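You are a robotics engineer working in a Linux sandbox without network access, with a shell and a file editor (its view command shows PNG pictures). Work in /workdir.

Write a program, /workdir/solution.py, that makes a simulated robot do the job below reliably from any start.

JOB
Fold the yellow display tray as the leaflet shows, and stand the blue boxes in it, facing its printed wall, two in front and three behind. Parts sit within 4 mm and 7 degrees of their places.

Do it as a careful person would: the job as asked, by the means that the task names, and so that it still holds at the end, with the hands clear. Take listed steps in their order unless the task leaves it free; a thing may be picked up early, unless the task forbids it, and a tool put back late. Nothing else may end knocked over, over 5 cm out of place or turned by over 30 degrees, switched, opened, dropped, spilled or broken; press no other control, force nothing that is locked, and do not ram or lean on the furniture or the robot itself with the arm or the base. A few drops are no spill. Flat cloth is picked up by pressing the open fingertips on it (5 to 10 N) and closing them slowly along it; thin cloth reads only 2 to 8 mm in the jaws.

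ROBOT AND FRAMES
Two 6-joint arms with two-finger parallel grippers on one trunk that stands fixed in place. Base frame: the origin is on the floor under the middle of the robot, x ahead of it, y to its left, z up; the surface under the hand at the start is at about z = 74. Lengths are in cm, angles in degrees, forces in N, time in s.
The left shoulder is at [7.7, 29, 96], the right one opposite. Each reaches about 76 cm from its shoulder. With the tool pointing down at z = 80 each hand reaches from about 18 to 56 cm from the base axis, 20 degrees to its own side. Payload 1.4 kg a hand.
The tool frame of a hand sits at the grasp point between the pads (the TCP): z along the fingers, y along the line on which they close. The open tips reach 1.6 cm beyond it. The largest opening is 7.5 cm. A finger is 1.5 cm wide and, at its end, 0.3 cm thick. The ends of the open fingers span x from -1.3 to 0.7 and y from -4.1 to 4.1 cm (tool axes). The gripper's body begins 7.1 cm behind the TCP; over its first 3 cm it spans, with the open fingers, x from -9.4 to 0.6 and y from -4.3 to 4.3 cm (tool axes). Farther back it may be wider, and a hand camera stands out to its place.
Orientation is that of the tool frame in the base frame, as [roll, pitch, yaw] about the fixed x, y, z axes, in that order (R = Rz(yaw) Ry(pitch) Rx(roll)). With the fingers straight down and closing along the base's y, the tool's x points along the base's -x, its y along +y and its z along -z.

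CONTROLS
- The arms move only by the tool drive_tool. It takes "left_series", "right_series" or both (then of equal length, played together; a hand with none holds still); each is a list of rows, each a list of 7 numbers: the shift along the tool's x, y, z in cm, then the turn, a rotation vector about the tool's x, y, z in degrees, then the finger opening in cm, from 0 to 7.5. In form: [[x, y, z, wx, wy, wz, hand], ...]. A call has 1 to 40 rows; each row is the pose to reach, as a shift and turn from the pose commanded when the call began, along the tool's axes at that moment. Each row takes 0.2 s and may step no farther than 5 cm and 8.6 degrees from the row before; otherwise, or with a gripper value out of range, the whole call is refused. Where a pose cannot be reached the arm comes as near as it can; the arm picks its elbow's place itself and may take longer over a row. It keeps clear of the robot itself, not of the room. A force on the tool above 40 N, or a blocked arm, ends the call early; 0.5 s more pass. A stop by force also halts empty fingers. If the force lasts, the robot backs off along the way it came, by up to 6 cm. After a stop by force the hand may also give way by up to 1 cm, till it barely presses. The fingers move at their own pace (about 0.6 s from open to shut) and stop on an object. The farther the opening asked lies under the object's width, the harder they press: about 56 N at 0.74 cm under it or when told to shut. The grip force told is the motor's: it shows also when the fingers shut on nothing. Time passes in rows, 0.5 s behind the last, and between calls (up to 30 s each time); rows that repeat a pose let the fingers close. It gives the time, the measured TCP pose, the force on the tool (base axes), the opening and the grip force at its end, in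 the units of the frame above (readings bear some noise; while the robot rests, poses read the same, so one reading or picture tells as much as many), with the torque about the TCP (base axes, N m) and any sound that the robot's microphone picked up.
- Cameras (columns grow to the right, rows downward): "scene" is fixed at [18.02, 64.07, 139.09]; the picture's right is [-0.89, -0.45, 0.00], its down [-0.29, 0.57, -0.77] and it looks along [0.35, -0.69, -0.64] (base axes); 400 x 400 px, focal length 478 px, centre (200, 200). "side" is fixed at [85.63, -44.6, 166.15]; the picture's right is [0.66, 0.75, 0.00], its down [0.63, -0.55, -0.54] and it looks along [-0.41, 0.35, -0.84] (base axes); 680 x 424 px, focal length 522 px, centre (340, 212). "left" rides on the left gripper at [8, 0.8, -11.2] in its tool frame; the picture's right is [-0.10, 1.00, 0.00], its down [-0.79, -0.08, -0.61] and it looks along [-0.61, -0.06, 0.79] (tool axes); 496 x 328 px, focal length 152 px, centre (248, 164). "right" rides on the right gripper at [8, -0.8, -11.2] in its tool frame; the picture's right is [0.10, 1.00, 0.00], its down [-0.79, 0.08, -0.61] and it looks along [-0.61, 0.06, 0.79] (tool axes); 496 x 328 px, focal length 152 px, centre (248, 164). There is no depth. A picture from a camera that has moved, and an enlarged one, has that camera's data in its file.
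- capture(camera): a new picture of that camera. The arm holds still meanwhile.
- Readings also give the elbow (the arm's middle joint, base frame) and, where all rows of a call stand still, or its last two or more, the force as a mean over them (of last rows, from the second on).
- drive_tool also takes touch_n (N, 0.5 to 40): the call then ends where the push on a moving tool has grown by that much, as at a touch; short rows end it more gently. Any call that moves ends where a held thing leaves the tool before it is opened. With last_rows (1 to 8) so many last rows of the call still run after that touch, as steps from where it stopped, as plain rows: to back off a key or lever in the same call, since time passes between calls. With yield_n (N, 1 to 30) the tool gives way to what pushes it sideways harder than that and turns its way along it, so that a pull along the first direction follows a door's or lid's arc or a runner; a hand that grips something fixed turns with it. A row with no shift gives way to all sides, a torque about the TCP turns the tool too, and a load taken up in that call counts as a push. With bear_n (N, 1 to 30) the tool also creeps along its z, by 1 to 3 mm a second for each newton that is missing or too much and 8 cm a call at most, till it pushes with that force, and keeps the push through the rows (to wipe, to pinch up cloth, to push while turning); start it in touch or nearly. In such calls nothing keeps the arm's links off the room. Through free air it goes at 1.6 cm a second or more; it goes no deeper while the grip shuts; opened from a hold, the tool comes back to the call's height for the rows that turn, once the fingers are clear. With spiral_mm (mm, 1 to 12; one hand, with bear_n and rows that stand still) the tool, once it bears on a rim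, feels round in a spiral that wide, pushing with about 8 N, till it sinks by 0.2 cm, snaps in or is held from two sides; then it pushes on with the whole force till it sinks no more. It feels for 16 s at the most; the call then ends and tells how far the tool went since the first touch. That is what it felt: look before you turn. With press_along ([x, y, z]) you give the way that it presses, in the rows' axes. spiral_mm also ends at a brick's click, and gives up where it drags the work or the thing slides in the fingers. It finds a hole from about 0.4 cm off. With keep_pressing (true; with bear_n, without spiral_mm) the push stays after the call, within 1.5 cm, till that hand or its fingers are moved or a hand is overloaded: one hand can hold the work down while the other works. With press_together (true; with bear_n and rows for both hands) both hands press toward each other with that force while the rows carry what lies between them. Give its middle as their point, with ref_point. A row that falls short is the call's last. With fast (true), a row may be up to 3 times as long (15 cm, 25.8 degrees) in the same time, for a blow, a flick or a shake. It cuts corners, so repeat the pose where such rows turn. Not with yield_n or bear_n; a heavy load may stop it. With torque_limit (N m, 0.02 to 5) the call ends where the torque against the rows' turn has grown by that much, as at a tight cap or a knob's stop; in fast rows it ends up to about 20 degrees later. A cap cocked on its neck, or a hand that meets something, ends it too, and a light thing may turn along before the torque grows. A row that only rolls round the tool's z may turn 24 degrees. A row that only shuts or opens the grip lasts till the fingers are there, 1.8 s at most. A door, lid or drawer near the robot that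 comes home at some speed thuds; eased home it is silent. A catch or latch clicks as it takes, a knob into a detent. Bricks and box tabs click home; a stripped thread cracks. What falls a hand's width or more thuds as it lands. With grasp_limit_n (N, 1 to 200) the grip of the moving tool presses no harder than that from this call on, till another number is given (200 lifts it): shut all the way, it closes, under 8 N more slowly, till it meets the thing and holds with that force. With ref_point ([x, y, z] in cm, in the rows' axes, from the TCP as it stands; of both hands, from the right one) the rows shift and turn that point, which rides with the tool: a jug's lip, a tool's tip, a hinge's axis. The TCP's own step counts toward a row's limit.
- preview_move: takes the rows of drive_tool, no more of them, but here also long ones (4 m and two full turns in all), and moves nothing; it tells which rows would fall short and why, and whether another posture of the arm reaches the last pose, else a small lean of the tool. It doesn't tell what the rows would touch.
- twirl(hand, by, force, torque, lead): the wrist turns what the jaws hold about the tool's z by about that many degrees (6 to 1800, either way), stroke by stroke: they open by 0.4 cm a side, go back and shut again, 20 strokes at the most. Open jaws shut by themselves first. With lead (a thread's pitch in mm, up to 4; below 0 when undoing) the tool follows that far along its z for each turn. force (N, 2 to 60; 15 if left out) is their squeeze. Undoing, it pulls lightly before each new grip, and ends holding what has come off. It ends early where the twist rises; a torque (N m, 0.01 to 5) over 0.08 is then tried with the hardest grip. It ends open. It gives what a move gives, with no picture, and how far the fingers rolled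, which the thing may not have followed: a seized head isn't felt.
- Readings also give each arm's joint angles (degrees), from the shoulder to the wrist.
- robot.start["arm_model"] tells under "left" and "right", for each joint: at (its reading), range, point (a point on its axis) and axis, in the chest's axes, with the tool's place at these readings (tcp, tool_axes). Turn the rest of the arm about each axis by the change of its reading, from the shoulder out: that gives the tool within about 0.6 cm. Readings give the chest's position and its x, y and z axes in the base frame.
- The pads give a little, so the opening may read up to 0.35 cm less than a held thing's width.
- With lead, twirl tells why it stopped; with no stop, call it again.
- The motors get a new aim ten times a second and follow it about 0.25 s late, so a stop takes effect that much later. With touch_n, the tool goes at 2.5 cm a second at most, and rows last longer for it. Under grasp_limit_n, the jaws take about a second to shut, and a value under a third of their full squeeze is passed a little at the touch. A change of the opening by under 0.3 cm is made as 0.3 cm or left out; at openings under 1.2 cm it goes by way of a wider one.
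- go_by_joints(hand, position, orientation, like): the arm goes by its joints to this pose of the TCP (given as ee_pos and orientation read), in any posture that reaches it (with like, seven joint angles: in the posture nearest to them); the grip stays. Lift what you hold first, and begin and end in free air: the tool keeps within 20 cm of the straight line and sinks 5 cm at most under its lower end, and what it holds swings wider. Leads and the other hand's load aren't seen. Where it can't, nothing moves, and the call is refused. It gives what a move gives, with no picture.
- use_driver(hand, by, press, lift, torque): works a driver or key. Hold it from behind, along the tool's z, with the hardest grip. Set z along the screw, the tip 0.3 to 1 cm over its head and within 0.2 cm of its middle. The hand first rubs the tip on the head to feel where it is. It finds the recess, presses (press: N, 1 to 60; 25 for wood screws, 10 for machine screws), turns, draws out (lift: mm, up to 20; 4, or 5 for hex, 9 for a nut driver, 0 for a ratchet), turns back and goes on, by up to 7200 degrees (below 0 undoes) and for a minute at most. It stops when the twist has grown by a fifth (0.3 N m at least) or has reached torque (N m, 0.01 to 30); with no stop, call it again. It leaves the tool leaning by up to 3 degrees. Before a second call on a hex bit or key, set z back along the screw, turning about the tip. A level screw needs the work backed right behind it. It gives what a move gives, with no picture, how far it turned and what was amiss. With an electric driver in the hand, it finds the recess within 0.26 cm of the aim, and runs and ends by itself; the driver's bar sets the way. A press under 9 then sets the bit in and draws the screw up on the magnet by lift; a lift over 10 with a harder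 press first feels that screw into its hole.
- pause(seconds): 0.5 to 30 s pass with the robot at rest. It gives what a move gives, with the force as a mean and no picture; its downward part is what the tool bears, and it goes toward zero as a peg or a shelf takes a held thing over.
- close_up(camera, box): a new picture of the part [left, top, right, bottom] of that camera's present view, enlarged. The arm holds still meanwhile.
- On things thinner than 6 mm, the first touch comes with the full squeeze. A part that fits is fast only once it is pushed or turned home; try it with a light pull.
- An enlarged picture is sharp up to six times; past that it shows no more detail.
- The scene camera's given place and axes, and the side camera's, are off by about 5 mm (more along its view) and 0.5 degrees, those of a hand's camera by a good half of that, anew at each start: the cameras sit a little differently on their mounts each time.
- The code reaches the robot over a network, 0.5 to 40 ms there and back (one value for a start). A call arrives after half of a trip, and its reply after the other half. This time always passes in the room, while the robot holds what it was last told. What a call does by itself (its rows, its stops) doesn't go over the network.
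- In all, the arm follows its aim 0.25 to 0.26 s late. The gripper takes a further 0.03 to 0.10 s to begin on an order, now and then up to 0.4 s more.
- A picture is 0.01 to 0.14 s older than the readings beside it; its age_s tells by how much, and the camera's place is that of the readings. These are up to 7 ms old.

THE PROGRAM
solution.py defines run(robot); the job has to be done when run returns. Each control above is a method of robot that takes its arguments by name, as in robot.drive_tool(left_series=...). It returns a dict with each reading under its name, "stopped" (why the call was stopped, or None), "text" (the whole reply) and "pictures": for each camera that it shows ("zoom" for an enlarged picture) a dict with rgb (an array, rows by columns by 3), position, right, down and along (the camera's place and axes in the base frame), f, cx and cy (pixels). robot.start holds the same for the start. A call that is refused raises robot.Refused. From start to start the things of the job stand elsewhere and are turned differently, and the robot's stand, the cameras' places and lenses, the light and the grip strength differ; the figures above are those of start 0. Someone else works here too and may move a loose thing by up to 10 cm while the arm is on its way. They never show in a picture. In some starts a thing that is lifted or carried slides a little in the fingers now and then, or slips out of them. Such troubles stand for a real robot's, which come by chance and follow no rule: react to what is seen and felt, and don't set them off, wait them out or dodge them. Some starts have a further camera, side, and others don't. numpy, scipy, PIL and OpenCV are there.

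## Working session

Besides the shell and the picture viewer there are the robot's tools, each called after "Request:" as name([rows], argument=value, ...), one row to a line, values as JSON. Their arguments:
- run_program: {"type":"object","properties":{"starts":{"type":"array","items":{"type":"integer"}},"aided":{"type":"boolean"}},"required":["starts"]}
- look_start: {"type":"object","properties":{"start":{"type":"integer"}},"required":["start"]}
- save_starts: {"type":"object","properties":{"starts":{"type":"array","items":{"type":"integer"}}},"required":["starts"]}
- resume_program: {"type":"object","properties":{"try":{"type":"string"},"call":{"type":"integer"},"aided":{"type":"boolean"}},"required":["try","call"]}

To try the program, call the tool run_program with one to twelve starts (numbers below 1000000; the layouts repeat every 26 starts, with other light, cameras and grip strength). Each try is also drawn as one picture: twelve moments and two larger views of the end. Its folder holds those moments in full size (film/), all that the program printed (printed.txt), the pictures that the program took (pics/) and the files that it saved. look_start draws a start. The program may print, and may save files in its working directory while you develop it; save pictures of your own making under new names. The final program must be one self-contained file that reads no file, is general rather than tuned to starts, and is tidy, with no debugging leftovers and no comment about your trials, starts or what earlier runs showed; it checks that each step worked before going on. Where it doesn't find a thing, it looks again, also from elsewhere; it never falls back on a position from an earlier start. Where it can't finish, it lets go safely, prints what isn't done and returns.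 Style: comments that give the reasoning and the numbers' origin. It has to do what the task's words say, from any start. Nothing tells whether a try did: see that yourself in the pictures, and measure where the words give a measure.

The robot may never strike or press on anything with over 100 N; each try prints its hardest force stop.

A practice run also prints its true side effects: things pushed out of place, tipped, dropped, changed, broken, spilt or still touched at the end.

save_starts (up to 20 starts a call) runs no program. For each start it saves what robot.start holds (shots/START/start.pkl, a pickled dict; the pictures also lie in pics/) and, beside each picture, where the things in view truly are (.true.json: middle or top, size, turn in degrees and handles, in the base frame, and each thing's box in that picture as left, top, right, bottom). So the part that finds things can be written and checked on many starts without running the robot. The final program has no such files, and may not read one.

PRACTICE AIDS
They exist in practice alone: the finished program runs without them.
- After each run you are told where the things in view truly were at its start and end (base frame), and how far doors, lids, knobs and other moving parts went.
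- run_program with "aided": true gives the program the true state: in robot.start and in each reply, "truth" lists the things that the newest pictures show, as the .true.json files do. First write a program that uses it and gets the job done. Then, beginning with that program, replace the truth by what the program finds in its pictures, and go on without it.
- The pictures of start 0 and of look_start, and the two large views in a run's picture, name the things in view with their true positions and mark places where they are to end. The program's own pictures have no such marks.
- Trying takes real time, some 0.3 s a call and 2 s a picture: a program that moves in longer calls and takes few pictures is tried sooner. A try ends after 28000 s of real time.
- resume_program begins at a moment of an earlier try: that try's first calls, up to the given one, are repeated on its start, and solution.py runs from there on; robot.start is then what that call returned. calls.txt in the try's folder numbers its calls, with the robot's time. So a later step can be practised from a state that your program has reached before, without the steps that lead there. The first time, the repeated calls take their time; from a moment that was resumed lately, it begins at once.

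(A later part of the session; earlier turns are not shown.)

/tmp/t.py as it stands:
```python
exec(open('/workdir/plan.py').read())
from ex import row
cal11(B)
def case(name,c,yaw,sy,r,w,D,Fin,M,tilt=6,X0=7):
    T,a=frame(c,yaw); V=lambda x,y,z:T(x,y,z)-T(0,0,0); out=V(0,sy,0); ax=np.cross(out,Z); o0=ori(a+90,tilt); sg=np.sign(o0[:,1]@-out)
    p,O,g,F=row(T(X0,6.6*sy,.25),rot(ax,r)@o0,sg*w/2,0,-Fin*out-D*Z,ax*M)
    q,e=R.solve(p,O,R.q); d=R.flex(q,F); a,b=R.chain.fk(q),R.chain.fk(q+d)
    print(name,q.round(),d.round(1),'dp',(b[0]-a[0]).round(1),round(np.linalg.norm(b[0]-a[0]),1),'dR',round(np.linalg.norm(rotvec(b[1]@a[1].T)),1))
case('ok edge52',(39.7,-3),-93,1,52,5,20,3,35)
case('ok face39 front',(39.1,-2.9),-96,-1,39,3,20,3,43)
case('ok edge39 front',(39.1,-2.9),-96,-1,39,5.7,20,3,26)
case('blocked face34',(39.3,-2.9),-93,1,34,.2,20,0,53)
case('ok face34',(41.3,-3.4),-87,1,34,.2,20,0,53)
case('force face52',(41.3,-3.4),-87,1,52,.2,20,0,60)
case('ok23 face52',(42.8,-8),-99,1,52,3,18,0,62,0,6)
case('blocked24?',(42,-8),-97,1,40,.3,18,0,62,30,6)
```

```bash
cd /workdir; cat prog/p5.py; cat mk.sh; cat hooks.py; cat ed.py
```

```text
# ---------------------------------------------------------------- the job

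class Job:
    def __init__(self, robot):
        self.refused = robot.Refused
        self.bench = Bench(robot)
        self.porter = Porter(self.bench)
        self.folder = Folder(self.bench, self.porter)

    def let_go(self):
        """Set down what the hands hold, unload and open them, and take them clear. The working
        hand goes before the one that pins the tray, and one that is hemmed in gets another turn."""
        bench = self.bench
        arms = sorted(bench.arms.values(), key=lambda arm: arm.now.p[2], reverse=True)
        for arm in arms * 2:
            with contextlib.suppress(Trouble, self.refused):
                while arm.holds_box and arm.aim.p[2] > max(TABLE_Z + 1, arm.now.p[2] - 0.7):
                    bench.body.move({arm: [arm.aim.raised(-0.8)]}, step=0.5)
                if arm.aim.p[2] < OVER_BOXES - 0.5 or arm.width > arm.aim.gap + 1:
                    gap = min(7.5, arm.width + 1.2) if arm.width > 0.1 else 0.0
                    bench.body.move({arm: [arm.now._replace(gap=arm.aim.gap)]
                                     + [arm.now._replace(gap=gap)] * 3})
                    bench.rise(arm)
        with contextlib.suppress(Trouble, self.refused):
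            bench.park(*arms)

    def look_anew(self):
        self.bench.count_boxes()
        for sx in SIDES:
            if not self.bench.tray.locked[Tray.ENDS[sx][0]]:
                self.folder.look(sx)
        if self.bench.tray.closed:
            self.porter.inspect(self.bench.arms[1])

    def until(self, what, done, step, tries):
        """Repeat a step till it is done. After any trouble, let go and look at everything anew."""
        why, unsure = "it did not hold", False
        for left in range(tries, -1, -1):
            try:
                if unsure:
                    self.look_anew()
                    unsure = False
                if done():
                    return
                if left:
                    step()
            except (Trouble, self.refused) as trouble:
                why, unsure = str(trouble), True
                print(f"{what}: {why}; looking again")
                self.let_go()
        raise Trouble(f"{what} and all after it: {why}")

    def fold(self):
        folder, tray = self.folder, self.bench.tray

        def with_room(step, *sides):
            return lambda: (folder.make_room(), step(*sides))

        for sx in SIDES:
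            self.until("creasing an end flap", lambda: folder.flap_height(sx) > 1.45,
                       with_room(folder.bend_flap, sx), 8)
        for sy in SIDES:
            self.until("raising a long wall", lambda: tray.state[Tray.WALLS[sy]] > 85,
                       with_room(folder.raise_wall, sy), 12)
        for sx, sy in itertools.product((-1, 1), repeat=2):
            self.until("folding an ear in", lambda: tray.state[Tray.EARS[sx, sy]] > 70,
                       with_room(folder.turn_ear, sx, sy), 5)
        for sx in SIDES:
            self.until("locking an end wall", lambda: tray.locked[Tray.ENDS[sx][0]],
                       with_room(folder.close_end, sx), 5)

    def misfit(self, box, index):
        """How far a box is from a place, as a share of the 4 mm and 7 degrees allowed."""
        place = self.bench.place(index)
        return max(np.linalg.norm((box.middle - place.middle)[:2]) / 0.4,
                   abs(wrap(box.yaw - place.yaw, 360 if box.read > 0.7 else 180)) / 7,
                   0 if box.standing else np.inf)

    def next_place(self):
        """The place whose box is farthest askew, else the first empty one in the leaflet's order.
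        Part of what is allowed is kept as a margin for the measurement. It shrinks as a box is set
        down again and again, and once a box has passed, so that noise does not call it back."""
        wanting = {}
        for index in range(len(PLACES)):
            box = min(self.bench.boxes, key=lambda box: self.misfit(box, index))
            misfit = self.misfit(box, index)
            if misfit > {1: 0.5, 2: 0.55, 3: 0.65}.get(box.placings, 0.75):
                wanting[index] = misfit if misfit < 7 else 0  # 7: half the way to the next place
            else:
                box.placings = 0
        return max(wanting, key=wanting.get, default=None)

    def fill_next(self):
        bench, porter, index = self.bench, self.porter, self.next_place()
        if not bench.packed:
            porter.inspect(bench.arms[1])
        place = bench.place(index)
        loose = [box for box in bench.boxes
                 if all(self.misfit(box, i) > 3 for i in range(len(PLACES)) if i != index)]
        box = min(loose, key=lambda box: (box not in bench.packed,
                                          np.linalg.norm(box.middle - place.middle)))

        def goals():  # a box too far out to read its name is brought nearer first
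            return [bench.place(index)] if box.read or box.looks != 1 else []

        if not porter.carry(box, goals):
            porter.set_aside(box, footprint([]))

    def run(self):
        self.bench.survey()
        self.fold()
        self.until("standing the boxes in the tray", lambda: self.next_place() is None,
                   self.fill_next, 25)
        self.bench.park(*self.bench.arms.values())


def run(robot):
    job = Job(robot)
    try:
        job.run()
        print("Done: the tray is locked and the five boxes stand in their places.")
    except (Trouble, robot.Refused) as trouble:
        print(f"Not done: {trouble}")
        job.let_go()
#!/bin/bash
# mk.sh final | mk.sh dev ['python lines']
cd /workdir
python3 - "$@" <<'PY'
import sys
parts=[open(f'prog/p{i}.py').read().strip('\n') for i in range(1,6)]
s='\n\n\n'.join(parts)+'\n'
if sys.argv[1]=='dev': s+=open('hooks.py').read()+'\n'.join(sys.argv[2:])+'\n'
compile(s,'solution.py','exec'); open('solution.py','w').write(s)
PY


# ================= DEV HOOKS =================
import pickle, time, traceback, glob
np.set_printoptions(precision=2, suppress=True, linewidth=200)
class Spy:
    def __init__(s, robot, n0):
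        s.r=robot; s.start=robot.start; s.Refused=robot.Refused; s.n=n0; s.t=0; s.truth=robot.start.get('truth'); s.last=robot.start
    def __getattr__(s, name):
        f=getattr(s.r,name)
        def g(**k):
            rep=f(**k); s.n+=1; s.t=rep.get('time',s.t); s.truth=rep.get('truth'); s.last=rep
            if rep.get('stopped') and 'left the tool' not in rep['stopped']: LOG('   STOP',rep['stopped'][:160])
            elif 'out of reach' in rep['text']: LOG('   TEXT',[l for l in rep['text'].split('\n') if 'out of reach' in l][0][:200])
            if rep.get('heard'): LOG('   heard',rep['heard'])
            if name=='drive_tool': TRACE.append((s.n,s.t,rep.get('stopped'),{a:rep[a] for a in rep if a.startswith(('left_','right_'))},s.truth))
            return rep
        return g
OUT=None; SPY=None; VIEWS=[]; STATES={}; TRACE=[]; DEPTH=[0]; FOLLOWS=[]
def LOG(*a):
    print(f'{SPY.n:4d} {SPY.t:5.0f}', *a, file=OUT, flush=True)
def true_tray(T):
    st=np.full(15,np.nan)
    for t in T or []:
        n=t['name']
        if n=='yellow display tray': st[:2]=t['centre'][:2]; st[2]=t['yaw']
        elif n.startswith('yellow display tray') and 'now' in t:
            w=n.split()[3:]
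            if w[0] in('front','back'): st[Tray.WALLS[1 if w[0]=='back' else -1]]=t['now']
            else:
                sx=1 if w[0]=='right' else -1
                if w[2]=='ear': st[Tray.EARS[sx,1 if w[1]=='back' else -1]]=t['now']
                else: st[Tray.ENDS[sx][{'outer':0,'wall':1,'inner':2}[w[1]]]]=t['now']
    return st
def fmt(st):
    f=lambda v:' '.join('-' if np.isnan(x) else f'{x:.0f}' for x in v)
    return f'({st[0]:.1f} {st[1]:.1f} {st[2]:.1f}) W {f(st[3:5])} E {f(st[5:9])} R {f(st[9:12])} L {f(st[12:])}'
def true_boxes(T):
    st=true_tray(T)
    if np.isnan(st[0]): return []
    tr=fine_tray(T) if np.nanmax(np.abs(st[3:]-90))<3 else Tray(st[:3])
    return [(tr.local(np.array(t['centre'])),wrap(t['yaw']-tr.yaw),t.get('tilt',0)) for t in T if t['name']=='cistern block box']
def fine_tray(T):
    """locked tray's true pose from all its parts"""
    A=[];B=[]
    for x in T:
        n=x['name']
        if not n.startswith('yellow'): continue
        w=n[20:]; sx=1 if 'right' in w else -1; sy=1 if 'back' in w else -1
        A.append((0,0) if not w else (11*sx,3.84*sy) if 'ear' in w else (11.04*sx,0) if 'top' in w else (10.65*sx,0) if 'inner' in w else (11.35*sx,0) if 'outer' in w else (0,6.95*sy)); B.append(x['centre'][:2])
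    a,b=np.array(A)@[1,1j],np.array(B)@[1,1j]; r=((b-b.mean())*np.conj(a-a.mean())).sum(); r/=abs(r); c=b.mean()-r*a.mean()
    return Tray([c.real,c.imag,np.degrees(np.angle(r))])
def snapshot(job):
    b=job.bench
    return dict(arms={k:{n:(tuple(v) if isinstance(v,Pose) else v) for n,v in vars(a).items() if n in('errors','sense','sent','aim','aim_q','q','rests','wall')} for k,a in b.arms.items()},
      heard=b.body.heard,tray=b.tray.state.copy(),locked=b.tray.locked.copy(),open=b.open,boxes=[dict(vars(x)) for x in b.boxes],
      start={k:(list(v) if k=='pictures' else v) for k,v in SPY.start.items()})
def restore(job,S):
    b=job.bench
    for k,a in b.arms.items():
        for n,v in S['arms'][k].items(): setattr(a,n,Pose(*v) if n in('sent','aim') else v)
    b.body.heard=S['heard']; b.tray=Tray(S['tray']); b.tray.locked=S['locked']; b.open=S['open']; b.boxes=[]
    for d in S['boxes']:
        x=Box(d['middle'],d['R']); vars(x).update(d); b.boxes.append(x)
def bfmt(b): return f'[{b.middle[0]:.1f} {b.middle[1]:.1f} {b.middle[2]-74:.1f} y{b.yaw:.0f}{"" if b.standing else " LYING"}{f" r{b.read:.1f}" if b.read else ""}]'
def hook(cls,name,before=None,after=None):
    f=getattr(cls,name) if isinstance(cls,type) else cls[name]
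    def g(*a,**k):
        if before: before(*a,**k)
        r=f(*a,**k)
        if after: after(r,*a,**k)
        return r
    if isinstance(cls,type): setattr(cls,name,staticmethod(g) if isinstance(cls.__dict__[name],staticmethod) else g)
    else: cls[name]=g
GONE=[0]; COUNT={}; MAXCARRY=24
def letgo(*a):
    LOG('LET GO'); GONE[0]+=1
    if GONE[0]>MAXGO: raise RuntimeError('dev: too many troubles')
_run=run
def run(robot):
    global OUT,SPY,print,RESUME
    if isinstance(RESUME,list):
        RESUME=min(RESUME,key=lambda c:abs(float([l for l in open(glob.glob(f'/workdir/runs/{c[0]}*')[0]+'/calls.txt') if l.split()[0]==str(c[1])][0].split()[1])-robot.start['time']))
    OUT=open('out.txt','w'); S=None
    if RESUME:
        S=pickle.load(open(glob.glob(f'/workdir/runs/{RESUME[0]}*')[0]+'/states.pkl','rb'))[RESUME[1]]
    SPY=Spy(robot,RESUME[1] if RESUME else 0); J=[]
    if S:
        SPY.start={**S['start'],**{k:v for k,v in robot.start.items() if k not in('arm_model','pictures')}}
    def made(r,job,*a):
        J.append(job)
        if S:
            restore(job,S); Bench.survey=lambda self:None
            if S['tray'][4]>20: Folder.flap_height=lambda self,sx:9
    hook(Job,'__init__',after=made)
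    def mark(name):
        def f(self,*a,**k):
            COUNT[name]=COUNT.get(name,0)+1
            if COUNT[name]>{'slide_home':6,'carry':MAXCARRY}.get(name,99): raise RuntimeError('dev: too many '+name)
            STATES.setdefault(SPY.n,snapshot(J[0])); LOG(name,*[bfmt(x) if isinstance(x,Box) else x for x in a if isinstance(x,(int,Box))])
        return f
    for n in 'slide_home bend_flap raise_wall turn_ear close_end press_home'.split(): hook(Folder,n,mark(n))
    hook(Folder,'make_room',lambda *a:STATES.setdefault(SPY.n,snapshot(J[0])))
    hook(Job,'fill_next',lambda *a:STATES.setdefault(SPY.n,snapshot(J[0])))
    hook(Porter,'carry',mark('carry')); hook(Job,'let_go',letgo)
    def viewed(r,v,*a):
        v.id=len(VIEWS); VIEWS.append(dict(n=SPY.n,rgb=cv2.imencode('.png',v.rgb.astype(np.uint8))[1],kind=cv2.imencode('.png',v.kind)[1],truth=SPY.truth,v=v))
    hook(View,'__init__',after=viewed)
    def follow0(t,views,worked=(),expected=()): FOLLOWS.append(dict(n=SPY.n,state=t.state.copy(),locked=t.locked.copy(),views=[v.id for v in views],worked=list(worked),expected=list(np.broadcast_to(expected,len(worked)))))
    def follow1(r,t,views,options=(),expected=()):
        tt=true_tray(SPY.truth); d=t.state-tt; FOLLOWS[-1]['after']=t.state.copy()
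        bad=np.nanmax(np.r_[0,np.abs(d[3:])])>7.5
        if not r or options or bad or VERBOSE: LOG(f'   v{views[-1].id}','see ' if r else 'FAIL',fmt(t.state), '' if np.isnan(d[0]) else f'| d {d[:3].round(1)}')
        if SPY.truth and (bad or not r): LOG('       true',fmt(tt))
    hook(Tray,'follow',follow0,follow1)
    hook(globals(),'calibrate',after=lambda r,*a:LOG('calibrate',r))
    hook(Bench,'count_boxes',after=lambda r,b,*a:LOG('boxes',*[bfmt(x) for x in b.boxes]))
    def measured(r,p,box,view):
        tr=p.bench.tray; loc=tr.local(box.middle); TB=true_boxes(SPY.truth); s=''
        if TB:
            t=min(TB,key=lambda t:np.linalg.norm(t[0][:2]-loc[:2])); s=f'true {t[0][:2]} {t[1]:.1f}'+(f' tilt {t[2]}' if t[2]>2 else '')
        if not r or VERBOSE or box in p.bench.packed: LOG(f'   v{view.id} measure',r,f'{loc[:2]} {wrap(box.yaw-tr.yaw):.1f}',f'r{box.read:.1f}',s)
    hook(Porter,'measure',after=measured)
    def held(r,g,v):
        tr=J[0].bench.tray; b=r.holding(v.hand); loc=tr.local(b.middle); TB=true_boxes(SPY.truth); s=''; e=0
        if TB:
            t=min(TB,key=lambda t:np.linalg.norm(t[0]-loc)); s=f'err {loc-t[0]} true tilt {t[2]}'; e=t[2]
        if VERBOSE or e>3 or np.abs(r.p-g.p).max()>.31: LOG(f'   v{v.id} held',g.arm.name,f'w{g.width} t{np.degrees(np.arccos(-g.R[2,2])):.0f}',r.p-g.p,s)
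    hook(Porter,'as_held',after=held)
    def settled(r,b,arm,within,lever=np.zeros(3),**k):
        n=SPY.n-S0[0]; off=arm.now.p-arm.aim.p+(arm.now.R-arm.aim.R)@lever
        if VERBOSE or within<.1 or np.abs(off).max()>2*within: LOG('   settle',arm.name[0],within,n,'->',off@J[0].bench.tray.R)
    S0=[0,0]
    def settling(b,arm,within,*a,**k): S0[:]=SPY.n,arm.now.p-arm.aim.p
    hook(Body,'settle',settling,settled)
    TRACK=[]
    def sent(r,b,arms,rows,grip):
        for a in arms:
            if not a.aim.load.any(): TRACK.append((SPY.n,a.sx,a.aim_q.copy(),a.chain.inverse(a.sent.p,a.sent.R)[0],a.sense.copy(),a.q+a.PLAY*a.sense,a.aim.p[2],a.width))
    hook(Body,'send',after=sent); STATES['track']=TRACK
    for h in EXTRA: h(J)
    import builtins
    def print(*a,**k):
        builtins.print(*a,**k)
        if 'file' not in k: LOG('PRINT',*a)
    t0=time.process_time()
    try: _run(SPY)
    except Exception: LOG(*[l for l in traceback.format_exc().split('\n')[-14:] if '~' not in l and '^' not in l])
    LOG('END cpu',round(time.process_time()-t0))
    for d in VIEWS:
        v=d.pop('v'); d.update(f=v.f,centre=v.centre,origin=v.origin,axes=v.axes,arm=v.arm and v.arm.sx,hand=v.arm and tuple(v.hand))
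    STATES[-1]=snapshot(J[0])
    pickle.dump(STATES,open('states.pkl','wb')); pickle.dump((VIEWS,FOLLOWS,TRACE),open('views.pkl','wb'))
RESUME=None; MAXGO=4; VERBOSE=False; EXTRA=[]
class F:
    def __init__(s,n): s.n=f'/workdir/prog/p{n}.py' if isinstance(n,int) else n; s.s=open(s.n).read()
    def r(s,a,b):
        assert s.s.count(a)==1,(s.s.count(a),a); s.s=s.s.replace(a,b); open(s.n,'w').write(s.s); return s
    def between(s,a,b,new):
        i=s.s.index(a); j=s.s.index(b,i+1) if b else len(s.s); s.s=s.s[:i]+new+s.s[j:]; open(s.n,'w').write(s.s); return s
```

```bash
cd /workdir; cat prog/p3.py
```

```text
# ---------------------------------------------------------------- the bench

# Where the tray is folded: near enough for the wrists to roll over both long walls, far enough
# for the hand cameras to stay off the robot's stand.
HOME = np.array([36.5, -1.5, -94.0])
# What the hands sweep below a box's height while they fold, in the tray's frame.
ELBOW_ROOM = [strip(-24, 15.5, 24, 15.5), strip(-36, 7.5, 36, 7.5) + 4 * Y]
OVER_BOXES = TABLE_Z + 11.5  # fingertips this high pass over everything on the table

# Views for the right hand, mirrored for the left: x, distance from the middle, z, heading,
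# tilt, roll. They move every joint widely, and the first three cover that side of the table.
LOOKS = [(36, 28, 92, 20, 0, 0), (49, 29, 91, 0, 15, 0), (47, 16, 88, 85, 5, -10),
         (44, 8, 86, 90, 10, -30), (40, 10, 93, 15, 10, 0), (37, 6, 86, 0, 32, 0),
         (40, 2, 86, -40, 10, 10), (39, 10, 86, 0, 5, 30), (40, 16, 86, 0, 8, -15)]


def distance_map(mask):
    """Each cell's distance from the nearest cell of a mask on the table's map."""
    return CELL * cv2.distanceTransform((mask == 0).astype(np.uint8), cv2.DIST_L2, 5)


def footprint(parts):
    return fill(MAP.shape, [cells(part) for part in parts]) > 0


class Bench:
    """What is known of the table, the tray and the boxes, and the looks that keep it true."""

    def __init__(self, robot):
        self.body = Body(robot)
        self.arms = self.body.arms
        self.tray = Tray([*MAP.mean((0, 1))[:2], -90])
        self.boxes = []
        self.open = np.zeros(MAP.shape[:2], bool)  # where bare table or the flat blank was seen

    def rise(self, *arms):
        """Take the push off, then go straight up. A loaded arm is a bent spring: let go of what
        it leans on, it would strike the table."""
        self.body.move({arm: [arm.now._replace(gap=arm.aim.gap)] for arm in arms})
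        paths = {}
        for arm in arms:
            up = arm.aim.raised(max(0, OVER_BOXES - arm.aim.p[2]))
            inward = (arm.chain.points[0] - up.p) * [1, 1, 0]
            ways = [up._replace(p=up.p + share * inward) for share in (0, 0.05, 0.1, -0.05, 0.2)]
            way = next((pose for pose in ways if arm.reaches(pose, room=0.5)), up)
            paths[arm] = [arm.aim.toward(up, 0.2), way]
        self.body.move(paths, step=2.0)

    def park(self, *arms):
        goals = {arm: Pose(np.array([30.0, -38 * arm.sx, 92]), facing(0)) for arm in arms}
        goals = {arm: goal for arm, goal in goals.items() if np.linalg.norm(arm.aim.p - goal.p) > 2}
        low = [arm for arm in goals if arm.aim.p[2] < OVER_BOXES - 0.5]
        if low:
            self.rise(*low)
        if goals:
            self.body.travel(goals)

    def reach_over(self, arm, pose):
        """Go to a pose in free air, with the other arm out of the way."""
        self.park(self.arms[-arm.sx])
        if arm.aim.p[2] < min(OVER_BOXES, pose.p[2]) - 1.5:
            self.rise(arm)
        self.body.travel({arm: pose})

    def tour(self, looks):
        views = []
        for sx, arm in self.arms.items():
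            for x, out, z, heading, tilt, roll in looks:
                pose = Pose(np.array([x, -sx * out, z], float), facing(sx * heading, tilt, sx * roll))
                if arm.reaches(pose):
                    self.reach_over(arm, pose)
                    views.append(self.body.look(arm))
        return views

    def survey(self):
        """Calibrate the arms on the blank, map the table and find the boxes."""
        self.park(*self.arms.values())
        for _ in range(3):  # the views disagree if the blank is moved meanwhile
            views = self.tour(LOOKS)
            self.tray = Tray([*MAP.mean((0, 1))[:2], -90])
            self.tray.search(views[1::3], np.arange(-90, 90, 5))
            if calibrate(self.body, views, self.tray):
                break
            for arm in self.arms.values():
                arm.errors = np.zeros(18)
        else:
            raise Trouble("the flat blank was not found")
        for arm in self.arms.values():
            arm.aim = arm.pose_at(arm.aim_q)
        green = sum(view.kind_at(view.pixels(MAP)) == GREEN for view in views) >= 2
        near = distance_map(np.pad(green | footprint(self.tray.parts()), 20)) < 7
        self.open = (distance_map(~near) >= 7)[20:-20, 20:-20]  # with what the boxes hide
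        self.open &= MAP[..., 0] > STAND[0]
        for arm in self.arms.values():
            arm.wall = np.percentile(MAP[0, green.argmax(1), 1][green.any(1)], 70)
        self.count_boxes(views)

    def count_boxes(self, views=None):
        """Find all five boxes; those that are still where they were keep what is known of them."""
        for looks in (LOOKS[:3], LOOKS[3:], LOOKS):
            views = views or self.tour(looks)
            self.see_tray(views[2::3])
            kept = [box for box in self.boxes if box not in self.packed and box.is_in(views)]
            if self.tray.closed:
                views.append(self.look_into_tray(self.arms[-1]))
                kept += standing_in(self.tray, views[-1])
                for view in views:
                    view.tray = self.tray
            self.boxes = kept + find_boxes(views, self.open, self.tray, kept, len(PLACES) - len(kept))
            if len(self.boxes) == len(PLACES):
                return
            views = None
        raise Trouble(f"only {len(self.boxes)} boxes were found")

    @property
    def packed(self):
        return [box for box in self.boxes if self.tray.covers(box.middle)]

    def see_tray(self, views, *change, whole_rim=False):
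        """Follow the tray in these views, or else look for it from elsewhere. The boxes in it
        hide some of it, and go where it goes."""
        tray, before, boxes = self.tray, Tray(self.tray.state), self.packed
        hidden = [box.corners(0.5) for box in boxes]
        if not tray.follow([view.without(hidden) for view in views], *change):
            if not tray.follow([view.without(hidden) for view in self.tour(LOOKS[2:5:2])], *change):
                raise Trouble("the tray was lost from sight")
        if whole_rim:
            views[0].origin = views[0].origin - tray.refine(views[0].without(hidden)) * Z
        for box in boxes:
            box.middle, box.R = tray.point(before.local(box.middle)), tray.R @ before.R.T @ box.R

    def look_into_tray(self, arm):
        """A view of the closed tray's whole rim. The boxes are measured against that, so that
        the camera's own errors cancel."""
        poses = (self.tray.pose(arm.sx, Pose(np.array([0, 2.3 - tilt / 17, 12]), facing(90, tilt), 7.5))
                 for tilt in range(0, 41, 5))
        self.reach_over(arm, next((pose for pose in poses if arm.reaches(pose)), arm.aim))
        view = self.body.look(arm)
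        self.see_tray([view], whole_rim=True)
        return view

    def place(self, index):
        return Box.resting(self.tray.point((*PLACES[index], 0)), self.tray.yaw, floor=CARD)


# ---------------------------------------------------------------- moving boxes

class Grasp(namedtuple("Grasp", "arm p R width")):
    """A hand's pose in a box's frame, and the box's width between the jaws."""

    def on(self, box, gap=0.0):
        return Pose(box.middle + box.R @ self.p, box.R @ self.R, gap)

    def holding(self, hand):
        R = hand.R @ self.R.T
        return Box(hand.p - R @ self.p, R)


class Porter:
    """Plans and makes the moves of boxes."""

    GRIP = 10.0   # N: holds the 110 g many times over and spares the carton
    WEIGHT = 1.1  # N
    # A carried box's distance from other things, and the room left for it to slide down in the
    # fingers: as wanted, and as the least that will do where the arm cannot go so high.
    ROOMS = ((1.4, 1.4), (1.2, 0))

    def __init__(self, bench):
        self.bench, self.body = bench, bench.body
        self.leads = {}  # by arm and place in the tray: how far to aim off, from earlier misses

    def obstacles(self, box):
        others = [other.corners() for other in self.bench.boxes if other is not box]
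        points = cloud(self.bench.tray.parts() + others)
        return points[points[:, 2] > TABLE_Z + 0.6]

    def opening(self, grasp, box):
        """In the tray the rows stand 2.5 cm apart, which leaves the fingers little room."""
        return min(7.5, grasp.width + (1.1 if self.bench.tray.covers(box.middle) else 2.2))

    def fits(self, grasp, box, obstacles):
        """Whether the open hand has room at a box. Between boxes in the tray the fingers' thin
        ends will do, which take 1.1 cm less a side: a neighbour just leans away for a moment."""
        spare = 2.2 * (box.standing and self.bench.tray.covers(box.middle))
        pose = grasp.on(box, self.opening(grasp, box) - spare)
        return self.has_room(grasp.arm, pose, obstacles) and grasp.arm.reaches(self.over(pose))

    @staticmethod
    def has_room(arm, pose, obstacles):
        balls = hand_balls(pose)
        return ((balls[:, 2] - balls[:, 3]).min() > TABLE_Z + 0.2
                and arm.reaches(pose)
                and (cdist(balls[:, :3], obstacles).min(1) - balls[:, 3]).min() > 0.1)

    def grasps(self, box, obstacles):
        """The ways to take a box 1.8 cm under its top, the most upright first. Leaning the
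        fingers about the jaws' line gains reach, and lets a fallen box be stood up."""
        found = []
        for tilt in (0, 15, 30, 42, 52) if box.standing else (60, 70, 90, 45, 30, 105, 120, 15, 135):
            for turn, arm in itertools.product((0, 180, 90, 270), self.bench.arms.values()):
                R = facing(turn, tilt)
                grasp = Grasp(arm, (BOX[2] / 2 - 1.8) * Z + R[:, 2], R, BOX[0 if turn % 180 else 1])
                if self.fits(grasp, box, obstacles):
                    found.append(grasp)
        return found

    @staticmethod
    def over(pose):
        return pose.raised(max(4, OVER_BOXES - pose.p[2]))

    def route(self, grasp, box, goal, obstacles, rooms=ROOMS):
        """The hand's poses from over a box to over its goal, as low as the way allows, or None."""
        arm, start, end = grasp.arm, grasp.on(box), grasp.on(goal)
        if not self.fits(grasp, goal, obstacles) or goal.distance(obstacles).min() < 0.4:
            return None

        def heading(pose):  # counted from the arm's own direction, as the last joint's stops are
            radial = turn_between(Z, X, pose.p - arm.chain.points[0])
            return radial + wrap(turn_between(Z, Y, pose.R[:, 1]) - radial)

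        turn = heading(end) - heading(start)
        unturned = end._replace(R=rot(Z, -turn) @ end.R)
        level = [start.toward(unturned, t) for t in np.linspace(0, 1, 13)]
        level = [pose._replace(R=rot(Z, turn * i / 12) @ pose.R, load=np.r_[self.WEIGHT * Z, 0, 0, 0])
                 for i, pose in enumerate(level)]

        def clear(pose, margin, slide):
            held = grasp.holding(pose)
            return (held.distance(obstacles + slide * Z).min() >= margin
                    and held.corners()[:, 2].min() > TABLE_Z + 0.5 and self.has_room(arm, pose, obstacles))

        # Go no higher than it takes to pass over the table, a wall or a box: one that slips out
        # low stays upright. A box that is nearly in its place is barely lifted.
        nudge = np.abs(goal.corners() - box.corners()).max() < 2
        for room in ((0, 0.5),) * int(nudge) + rooms:
            lifts = sum(room) + 0.3 + np.array([0, RIM, CARD + BOX[2]])
            least = [next((lift for lift in lifts if clear(pose.raised(lift), *room)), lifts[-1])
                     for pose in level]
            way = [pose.raised(max(least[max(0, i - 1):i + 2])) for i, pose in enumerate(level)]
            if all(clear(pose, *room) for pose in way):
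                return way
        return None

    def plan(self, box, goals):
        """The first of the goals that the box can be carried to, with the grasp for it."""
        obstacles = self.obstacles(box)
        grasps = self.grasps(box, obstacles)
        for goal in goals if grasps else ():
            inside = self.bench.tray.covers(goal.middle)
            for room, grasp in itertools.product(self.ROOMS, grasps):
                slim = grasp.width == BOX[1] and -grasp.R[2, 2] > cos(35)  # as the tray needs it
                if (slim or not inside) and self.route(grasp, box, goal, obstacles, (room,)):
                    return grasp, goal
        return None

    def spots(self, box, keep_out):
        """Free spots on the table, the nearest first, and those last that would hinder folding."""
        bench = self.bench
        others = footprint([other.corners() for other in bench.boxes if other is not box])
        edge = distance_map(~bench.open)
        out = np.min([np.linalg.norm((MAP - arm.chain.points[0])[..., :2], axis=-1)
                      for arm in bench.arms.values()], 0)
        free = ((edge > 4.5) & (np.roll(edge, -10, 0) > 4.5)  # the hand overhangs toward the leaflet
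                & (MAP[..., 1] > bench.arms[1].wall + 12.5) & (out > 21)  # and turns in a 10.5 cm circle
                & (distance_map(others) > 6)
                & (distance_map(keep_out | footprint(bench.tray.parts())) > 4.2))
        hinders = distance_map(footprint([Tray(HOME).point(part) for part in ELBOW_ROOM])) < 6
        cost = (np.linalg.norm(MAP - box.middle, axis=-1) + 80 * hinders * (not bench.tray.locked[3])
                + 2 * np.abs(out - np.clip(out, 22, 47)))  # the span of an upright hand
        spots, cost = MAP[::3, ::3][free[::3, ::3]], cost[::3, ::3][free[::3, ::3]]
        return spots[np.argsort(cost)]

    def waiting_places(self, box, keep_out):
        """Places from which one hand can later take the box straight into the tray."""
        obstacles = self.obstacles(box)
        for spot in self.spots(box, keep_out)[:400]:
            arm = self.bench.arms[1 if spot[1] < HOME[1] else -1]
            radial = turn_between(Z, X, spot - arm.chain.points[0])
            for heading in radial + arm.sx * np.array([0, 30, -30, 60, -60, 90]):
                hands = (Pose(spot + 5.5 * Z, facing(heading, tilt), 6) for tilt in (0, 15, 30))
                if any(self.has_room(arm, hand, obstacles) and arm.reaches(hand.raised(10.5), room=8)
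                       for hand in hands):
                    yield Box.resting(spot, heading + 90 + 90 * arm.sx)

    def lying_places(self, box, keep_out):
        """Places near an arm, with the top pointing away, from which a fallen box can be stood up."""
        up = np.eye(3)[np.abs(box.R[2, :2]).argmax()]
        up *= np.sign(box.R[2] @ up)
        for spot, arm in itertools.product(self.spots(box, keep_out), self.bench.arms.values()):
            out = (spot - arm.chain.points[0]) * [1, 1, 0]
            if 27 < np.linalg.norm(out) < 39 and np.linalg.norm(spot - box.middle) > 4:
                yield Box.resting(spot, turn_between(Z, X, out), np.array([Z, np.cross(up, Z), up]))

    def measure(self, box, view):
        """Update a box from a near view; returns whether it is there."""
        box.looks += 1
        view.tray = self.bench.tray if self.bench.tray.closed else None
        seen = box.measured([view], 1.2)
        named = box.standing and (seen.share > 0.4 and seen.by_name(view) or box.by_name(view))
        if not named and seen.share < 0.55:
            return False
        seen = named or (seen if box.standing else seen.by_print(view))
        box.middle, box.R, box.read = seen.middle, seen.R, seen.read
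        return True

    def approach(self, box, goals):
        """Hover over a box until a look from there confirms the plan for it."""
        for _ in range(5):
            plan = self.plan(box, goals())
            if not plan:
                return None
            arm = plan[0].arm
            hover = self.over(plan[0].on(box, 7.5))
            self.bench.reach_over(arm, hover)
            before = Box(box.middle, box.R)
            if not self.measure(box, self.body.look(arm)):
                raise Trouble("a box is not where it was")
            if np.abs(box.corners() - before.corners()).max() < 1.0 and next(iter(goals()), None):
                return plan
        raise Trouble("a box could not be measured")

    def lower(self, arm, pose):
        self.body.move({arm: [pose]})
        off = arm.now.p - pose.p
        if off[2] > 0.9 or np.linalg.norm(off[:2]) > 1.1:
            raise Trouble("something is in the hand's way")

    def carry(self, box, goals):
        """Take a box to the first of goals() that can be reached; returns whether there was one."""
        plan = self.approach(box, goals)
        way = plan and self.route(plan[0], box, plan[1], self.obstacles(box))
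        if not way:
            return False
        grasp, goal = self.pick(plan[0], box), plan[1]
        arm, body, tray = grasp.arm, self.body, self.bench.tray
        place = tray.local(goal.middle)
        lead = self.leads.setdefault((arm, *place.round()), np.zeros(3))
        body.move({arm: way[:1]}, step=1.5)
        body.move({arm: way[1:] + way[-1:]}, step=2.5, turn=8.0)
        self.check_hold(grasp)
        try:
            self.put(grasp, Box(goal.middle + tray.R @ lead, goal.R))
        except Trouble:  # back to where it stood, which is the one place known to be free
            self.check_hold(grasp)
            body.move({arm: way[::-1]}, step=2.0, turn=8.0)
            raise
        box.middle, box.R = goal.middle, goal.R
        if box in self.bench.packed:
            box.placings += 1
            self.inspect(arm)
            lead[:2] += np.clip((place - tray.local(box.middle))[:2] / 2, -0.2, 0.2)
        elif not self.measure(box, body.look(arm)):
            raise Trouble("a box did not stay where it was put")
        return True

    def pick(self, grasp, box):
        """Close the jaws on a box; returns the grasp as it came out."""
        arm, pose = grasp.arm, grasp.on(box, self.opening(grasp, box))
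        self.body.move({arm: [pose.raised(3.8)] * 2}, step=2.0)
        self.body.settle(arm, 0.25)
        self.lower(arm, pose)
        self.body.move({arm: [pose._replace(gap=0.0)] * 6}, grip=self.GRIP)
        self.check_hold(grasp)
        hand = arm.now  # the jaws centre and square the box; the rest of their error stays in the hold
        off = pose.R @ ((hand.p - pose.p) @ pose.R * [1, 0, 1])
        return grasp._replace(p=grasp.p + off @ box.R, R=grasp.R @ rot(Y, rotvec(pose.R.T @ hand.R)[1]))

    def put(self, grasp, goal):
        """Set down a box that is held over its goal. It is let go just before it touches: pressed
        against the floor, it would jump aside."""
        arm, view, inside = grasp.arm, self.body.look(grasp.arm), self.bench.tray.covers(goal.middle)
        if inside and self.bench.tray.has_moved(view):
            raise Trouble("the tray is not where it was")
        pose = self.as_held(grasp, view).on(goal)._replace(load=arm.aim.load)
        foot = (goal.middle * [1, 1, 0] + TABLE_Z * Z - pose.p) @ pose.R
        for height, within in ((arm.aim.p[2] - pose.p[2] - 0.2, 0.35), (0.25, 0.08)):
            self.lower(arm, pose.raised(height))
            self.body.settle(arm, within if inside else 3 * within, foot)
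        self.check_hold(grasp)
        opened = Pose(pose.p, pose.R, self.opening(grasp, goal))
        self.body.move({arm: [arm.aim._replace(gap=opened.gap)] * 3})
        self.body.move({arm: [opened.raised(3.5)] + [self.over(opened)._replace(gap=7.5)] * 3})

    def inspect(self, arm):
        view = self.bench.look_into_tray(arm)
        if not all([self.measure(box, view) for box in self.bench.packed]):
            raise Trouble("a box in the tray is not where it was")

    @staticmethod
    def check_hold(grasp):
        if not -0.6 < grasp.arm.width - grasp.width < 0.5:
            raise Trouble("a box is not in the jaws")

    @staticmethod
    def as_held(grasp, view):
        """The grasp as the hand's camera shows it: the box may sit farther back in the fingers
        than planned, or have slid down. From leaning fingers its whole outline shows and tells
        both. From upright ones there is only the name on its top, which either one shifts the same
        way: up to 0.3 cm of that is taken as the grasp's own error, the rest as a slide."""
        hand, box = view.hand, grasp.holding(view.hand)
        side, slides = hand.R[:, 1], np.arange(0, 3, 0.7)
        back, off = np.cross(Z, side), np.zeros(3)
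        if box.standing and -hand.R[2, 2] < cos(10):
            ways = np.array([back, side, -Z])
            found = max((fit(lambda x: [box.corners() + x @ ways], [0, 0, slide], [0.25, 0.1, 1],
                             [view], BLUE, 0.8) for slide in slides),
                        key=lambda found: found.share - abs(found.x[2]) / 50)
            if found.share > 0.65:
                off = (found.x * [1, 0, 1]) @ ways
        elif box.standing:
            names = (box.moved(np.r_[-slide * Z, 0, 0, 0]).by_name(view) for slide in slides)
            named = next(filter(None, names), box)
            sight = named.middle + BOX[2] / 2 * Z - view.origin
            slope = sight @ back / sight[2]
            shift = (named.middle - box.middle) @ (back - slope * Z)
            error = np.clip(shift, -0.6, 0.3) * (shift < 0.6)
            off = error * back - max(shift - error, 0) / slope * Z
        return grasp._replace(p=grasp.p - off @ box.R)

    def set_aside(self, box, keep_out):
        if not (self.carry(box, lambda: self.waiting_places(box, keep_out))
                or not box.standing and self.carry(box, lambda: self.lying_places(box, keep_out))):
            raise Trouble("a box cannot be moved from where it is")

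    def clear(self, keep_out):
        """Set aside every box that stands on these cells of the map."""
        for _ in range(2 * len(PLACES)):
            boxes = [box for box in self.bench.boxes if (footprint([box.corners()]) & keep_out).any()]
            if not boxes:
                return
            self.set_aside(max(boxes, key=lambda box: (bool(self.grasps(box, self.obstacles(box))),
                                                       box.middle[0])), keep_out)
        raise Trouble("boxes remain in the way")
```

```bash
cd /workdir; cat t19.py; cat t.py; cat mock.py | head -80; cat res.py
```

```text
"""every pinch_up: widths per call, true angle; t19.py flap|wall RUNS"""
from t import *
import re
kind=sys.argv[1]
for pat in sys.argv[2:]:
  for d in sorted(glob.glob(f'runs/{pat}*')):
    r=d[5:]; VV,F,TR=pickle.load(open(d+'/views.pkl','rb')); J=loadjob(r); est=Tray(F[0]['state'][:3]); tru=Tray(true_tray(TR[0][4])[:3])
    for m in re.finditer(r'(\d+) +\d+ '+{'flap':'bend_flap','wall':'raise_wall'}[kind]+r' (-?1)',open(d+'/out.txt').read()):
        n,s_=int(m[1]),int(m[2]); sx=s_ if kind=='flap' else 1; arm=J.bench.arms[sx]; idx=Tray.ENDS[sx][2] if kind=='flap' else Tray.WALLS[s_]
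        f=[f for f in F if f['n']>n]
        if not f or f[0]['state'][idx]>25: continue
        f=f[0]; s=[]; last=np.nan
        for k,t,stop,rep,T in TR:
            if n<k<=f['n']:
                w=rep[arm.name+'_grip_width']; st=true_tray(T); Fz=rep[arm.name+'_wrist_force'][2]
                if not np.isnan(st[idx]): last=st[idx]
                if Fz>9.5 or stop:
                    arm.sense*=0; arm.read(rep); h=arm.now; o=(X*sx if kind=='flap' else Y*s_)
                    e=sorted((Tray(st[:3]).local(tru.point(est.local(h.p+h.R@[.45,w/2*q,0]))) for q in SIDES),key=lambda p:p@o)
                    s.append(f'w{w:.1f}'+('' if np.isnan(st[idx]) else f'/{st[idx]:.0f}')+(f'[{e[0]@o:.1f},{e[0][2]:.1f} {e[1]@o:.1f},{e[1][2]:.1f}]' if len(s)>0 else '')+('!' if stop else ''))
        print(r[:3],r[9:],s_,*s,f'-> true {last:.0f} est {f["after"][idx]:.0f}')
import pickle,time,sys
from dev import grid,truth,bright
for f in sorted(__import__('glob').glob('/workdir/prog/p[0-9].py')): exec(compile(open(f).read(),f,'exec'))
np.set_printoptions(precision=2,suppress=True,linewidth=190)
class Fake: pass
def load(s,run=62):
    st,L=pickle.load(open(f'/workdir/runs/{run:03d}_start{s}/log.pkl','rb')); r=Fake(); r.start=st; B=Body(r); V=[]
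    for cam,rep,arms in L:
        for a in B.arms.values():
            q=arms[a.name][0]; a.sense=np.clip(a.sense+(q-a.q)*2,-1,1); a.reading=Pose(*arms[a.name][1]); a.width=a.reading.gap; a.rounding=a.reading.p-a.chain.forward(q)[0]; a.q=q-a.PLAY*a.sense
        V.append(View(rep['pictures'][cam],B,{'left':B.arms[-1],'right':B.arms[1]}.get(cam)))
    return B,V
PAL=np.array([[0,0,0],[200,200,200],[40,140,60],[240,200,0],[0,60,255]],np.uint8)
def draw(v,parts,im=None,S=1,col=(255,0,0)):
    if im is None: im=cv2.resize(bright(v.rgb,.8),None,fx=S,fy=S,interpolation=cv2.INTER_CUBIC)
    for p in parts:
        if v.depth(p).min()>1: cv2.polylines(im,[cv2.convexHull(np.round(((v.pixels(p)+.5)*S-.5)*16).astype(np.int32))],True,col,1,cv2.LINE_AA,4)
    return im
def loadcal(s):
    B,V=load(s); E,st=pickle.load(open(f'runs/062_start{s}/cal.pkl','rb'))
    for a,e in zip(B.arms.values(),E): a.errors=e
    H=[v for v in V if v.arm]
    for v in H: v.place_camera()
    return B,H,Tray(st)
import glob
def rdir(r): return glob.glob(f'/workdir/runs/{r}*')[0]
def loadrun(r):
    VV,F,TR=pickle.load(open(rdir(r)+'/views.pkl','rb')); V=[]
    for d in VV:
        v=View.__new__(View); vars(v).update(d); v.tray=None; v.id=len(V); v.rgb=cv2.imdecode(d['rgb'],1).astype(np.float32); v.kind=cv2.imdecode(d['kind'],0)
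        if v.hand: v.hand=Pose(*v.hand)
        V.append(v)
    return V,F,TR
_h=open('/workdir/hooks.py').read(); exec(_h[_h.index('def true_tray'):_h.index('def hook')])
def loadjob(r,n=-1):
    S=pickle.load(open(rdir(r)+'/states.pkl','rb'))[n]; f=Fake(); f.start=S['start']; f.Refused=KeyError
    J=Job(f); restore(J,S); return J
def trace(r,a,b,sides=(1,-1),box=False,cut='('):
    """fingertips in the true tray's frame (gauge taken from the first follow)"""
    V,F,TR=loadrun(r); J=loadjob(r); est=Tray((F[0]['state'] if F else J.bench.tray.state)[:3]); tru=Tray(true_tray(TR[0][4])[:3])
    for n,t,stop,rep,T in TR:
        if a<=n<=b:
            st=true_tray(T); s=f'{n} {t:.0f} '+('' if box else fmt(st)[fmt(st).index(cut):])
            for sx in sides:
                arm=J.bench.arms[sx]; arm.sense*=0; arm.read(rep); p=tru.point(est.local(arm.now.p)); l=Tray(st[:3]).local(p)
                s+=f' | {l.round(2 if box else 1)} w{arm.width:.2f} F{np.round(rep[arm.name+"_wrist_force"]).astype(int)}'
                if box: x=min(true_boxes(T),key=lambda x:np.linalg.norm(x[0]-l)); s+=f' z-axis {(arm.now.R[:,2]@Tray(st[:3]).R)} box {x[0]} {x[1]} {x[2]}'
            print(s,(stop or '')[:40])
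def show(r,ids,n=3,true=False):
    V,F,TR=loadrun(r); ims=[]
    for i in ids:
        f=[f for f in F if i in f['views']]
        ims.append(draw(V[i],Tray(f[-1]['after']).parts() if f else []))
    grid(ims,n)
def crop(v,parts,im,S,W=500,H=400):
    c=(v.pixels(np.vstack(parts)).clip(0,[495,327])); c=((c.min(0)+c.max(0))/2*S).astype(int); x=np.clip(c[0]-W//2,0,im.shape[1]-W); y=np.clip(c[1]-H//2,0,im.shape[0]-H); return im[y:y+H,x:x+W]
def showtrue(r,ids,S=2,kind=True):
    from t7 import full_truth
    V,F,TR=loadrun(r); FT=full_truth(V,TR); g=np.r_[(F[0]['state']-FT[0])[:3],np.zeros(12)]; A=[];B=[]
    for i in ids:
        P=Tray(FT[i]+g).parts(); v=V[i]
        A.append(crop(v,P,draw(v,[] if kind else P,S=S),S)); B.append(crop(v,P,draw(v,P,cv2.resize(PAL[v.kind],None,fx=S,fy=S,interpolation=0),S),S))
    grid(A+B*kind,len(ids) if kind else 3)
fine_boxes=true_boxes
def edges(v,parts,box,S=3,colour=YELLOW,reach=4):
    l,t_,r,b=box; im=cv2.resize(bright(v.rgb,.8),None,fx=S,fy=S,interpolation=cv2.INTER_CUBIC)
    a,b_,tt,px,n=v.outline(parts,colour); m=v.edge_offsets(px,n,colour,np.full(len(px),reach))
    for p,nn,mm in zip(px,n,m):
        cv2.circle(im,tuple(np.round((p+.5)*S-.5).astype(int)),1,(255,0,0),-1)
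        if not np.isnan(mm): cv2.circle(im,tuple(np.round((p+nn*mm+.5)*S-.5).astype(int)),1,(0,255,255),-1)
    return im[t_*S:b*S,l*S:r*S]
def true_box(v,tray,near=None):
    """true boxes in the program's gauge (tray = estimate of the tray in this view)"""
    B=[Box(tray.point(p),rot(Z,tray.yaw+yaw)) for p,yaw,tilt in true_boxes(v.truth)]
    return B if near is None else min(B,key=lambda b:np.linalg.norm(b.middle-near))
def tray_at(F,n): return Tray([f for f in F if f['n']<=n][-1]['after'])
def kinds(v,box,S):
    l,t_,r,b=box; return cv2.resize(PAL[v.kind[t_:b,l:r]],None,fx=S,fy=S,interpolation=0)
"""kinematic dry run of the whole job: python3 mock.py 0 1 2 [-v]"""
import t,sys,time
from t import *
from dev import start
VERB='-v' in sys.argv
def fixed(p,body):
    v=View.__new__(View); v.rgb=p['rgb'].astype(np.float32); v.f=p['f']; v.centre=np.array([p['cx'],p['cy']])-.5; v.origin=np.array(p['position'],float); v.axes=np.stack([p['right'],p['down'],p['along']],1); v.tray=None
    v.kind=v.sort_pixels(np.vstack([a.balls(a.q,a.width) for a in body.arms.values()])); return v
def dry(s,S=None):
    r=Fake(); r.start=start(s); r.Refused=KeyError; J=Job(r); b=J.bench; log=[]; worst={'stand':(99,),'room':(99,)}; cur=['']; rows_n=[0]
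    def send(self,arms,rows,grip):
        rows_n[0]+=len(rows)+2.5
        for row in rows:
            for a,p in zip(arms,row):
                worst['stand']=min(worst['stand'],(round(a.leeway(p),1),cur[0])); 
                if p.p[2]<83: worst['room']=min(worst['room'],(round(a.chain.inverse(p.p,p.R)[1],1),cur[0]))
        for a,p in zip(arms,rows[-1]): a.q=a.aim_q; a.sent=p; a.rounding=0.; a.width=max(p.gap,{12:6.2,15:6.2 if 'wall' in cur[0] else .25}.get(grip,.25 if a.width==.25 else .9*(p.gap==.3)))
    Body.send=send; Body.settle=lambda *a,**k:None; Arm.recheck=lambda s:None; Body.look=lambda s,a:None; Tray.follow=lambda *a:True; Bench.see_tray=Tray.has_moved=lambda *a,**k:False; t.find_boxes=lambda *a:[]
    def measure(self,box,v):
        box.looks+=1
        if min(-a.aim.R[2,2] for a in b.arms.values())>cos(35): box.read=1
        return True
    Porter.measure=measure; Porter.as_held=staticmethod(lambda g,v:g); Porter.check_hold=staticmethod(lambda g:None); Bench.count_boxes=lambda *a:None
    def survey(self):
        V=[fixed(p,b.body) for n,p in r.start['pictures'].items()]
        T=truth(s); tr=[x for x in T if x['name']=='yellow display tray'][0]; self.tray=Tray([*tr['centre'][:2],tr['yaw']])
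        self.boxes=[Box.resting(x['centre'],x['yaw']) for x in T if x['name'].startswith('cis')]
        for x in self.boxes: x.read=1.*(x.middle[0]<62)
        o=(sum(v.kind_at(v.pixels(MAP))==GREEN for v in V)>=1)|footprint(self.tray.parts())
        o=cv2.morphologyEx(o.astype(np.uint8),cv2.MORPH_OPEN,np.ones((3,3),np.uint8))
        self.open=cv2.morphologyEx(o,cv2.MORPH_CLOSE,np.ones((25,25),np.uint8))>0
        for arm in self.arms.values(): arm.wall = np.percentile(MAP[0, (o>0).argmax(1), 1][o.any(1)], 50)
        log.append(f'W{arm.wall:.0f}')
        self.park(*self.arms.values())
        if S: S(J)
    Bench.survey=survey
    def wrap_(name,effect):
        f=ORIG.setdefault(name,getattr(Folder,name))
        def g(self,*a):
            cur[0]=name+str(a); x=f(self,*a); effect(b.tray.state,*a); return x
        setattr(Folder,name,g)
    def sl(st): st[:3]=HOME+DRIFT; log.append('SLIDE')
    def fl(st,sx): st[Tray.ENDS[sx][2]]=25
    def wl(st,sy):
        i=Tray.WALLS[sy]; st[i]={0:12,12:33,33:70,70:89}[round(st[i])]
        if st[i]==89: st[[Tray.EARS[sx,sy] for sx in SIDES]]=-35
    def er(st,sx,sy): st[Tray.EARS[sx,sy]]=84
    def ce(st,sx):
        if st[Tray.ENDS[sx][0]]<80: st[Tray.ENDS[sx]]=90,75,105; b.body.heard+='click click'
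        else: log.append('END')
    for n,e in dict(slide_home=sl,bend_flap=fl,raise_wall=wl,turn_ear=er,close_end=ce).items(): wrap_(n,e)
    car=ORIG.setdefault('car',Porter.carry)
    def carry(self,box,goals):
        cur[0]='carry'; a=box.middle.copy(); x=car(self,box,goals)
        if x:
            arm=min(b.arms.values(),key=lambda m:np.linalg.norm(m.aim.p-box.middle))
            log.append(f'{arm.name[0]}{np.degrees(np.arccos(min(1,-arm.aim.R[2,2]))):.0f}({a[0]:.0f},{a[1]:.0f})>'+('T' if box in b.packed else f'({box.middle[0]:.0f},{box.middle[1]:.0f})')+('' if box.standing else 'L')+f'^{LIFT[0]:.0f}')
        return x
    rt=ORIG.setdefault('rt',Porter.route)
    def route(self,g,box,goal,ob,*a):
        w=rt(self,g,box,goal,ob,*a); LIFT[0]=w and max(g.holding(p).corners()[:,2].min()-74 for p in w); return w
    Porter.route=route
    Porter.carry=carry; t.print=lambda *a:log.append('!'+cur[0]+' '+str(a[0]).split(': ')[-1][:40])
    t0=time.time()
    try: J.run()
    except Trouble as e: log.append('FAIL '+str(e))
    out=[x for i,x in enumerate(log) if x not in log[max(0,i-1):i]]
    print(s,f'{time.time()-t0:.0f}s {rows_n[0]*.2:.0f}s',*[f'{k} {v[0]} {v[1]}' for k,v in worst.items() if v[0]<1.5],'|',*out,flush=True)
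ORIG={}; LIFT=[0]; DRIFT=np.zeros(3)
if __name__=='__main__':
    for s in sys.argv[1:]:
        if s[0]!='-': dry(int(s))
"""final true errors of each try of a run: res.py RUN"""
from t import *
for d in sorted(glob.glob(f'runs/{sys.argv[1]}*')):
    VV,F,TR=pickle.load(open(d+'/views.pkl','rb')); P=np.array(PLACES); o=open(d+'/out.txt').read()
    B=max((true_boxes(x[4]) for x in TR[:-4:-1]),key=len)
    e=[np.linalg.norm(P-b[0][:2],axis=1).min() for b in B]
    print(d[5:],'Done' in o,np.array(e),'yaw',round(max([abs(b[1]) for b in B] or [0]),1),'carries',o.count(' carry '),'walls',o.count('raise_wall'),'flaps',o.count('bend_flap'),'ears',o.count('turn_ear'),'ends',o.count('close_end'),'slides',o.count('slide_home'),'letgo',o.count('LET GO'))
```

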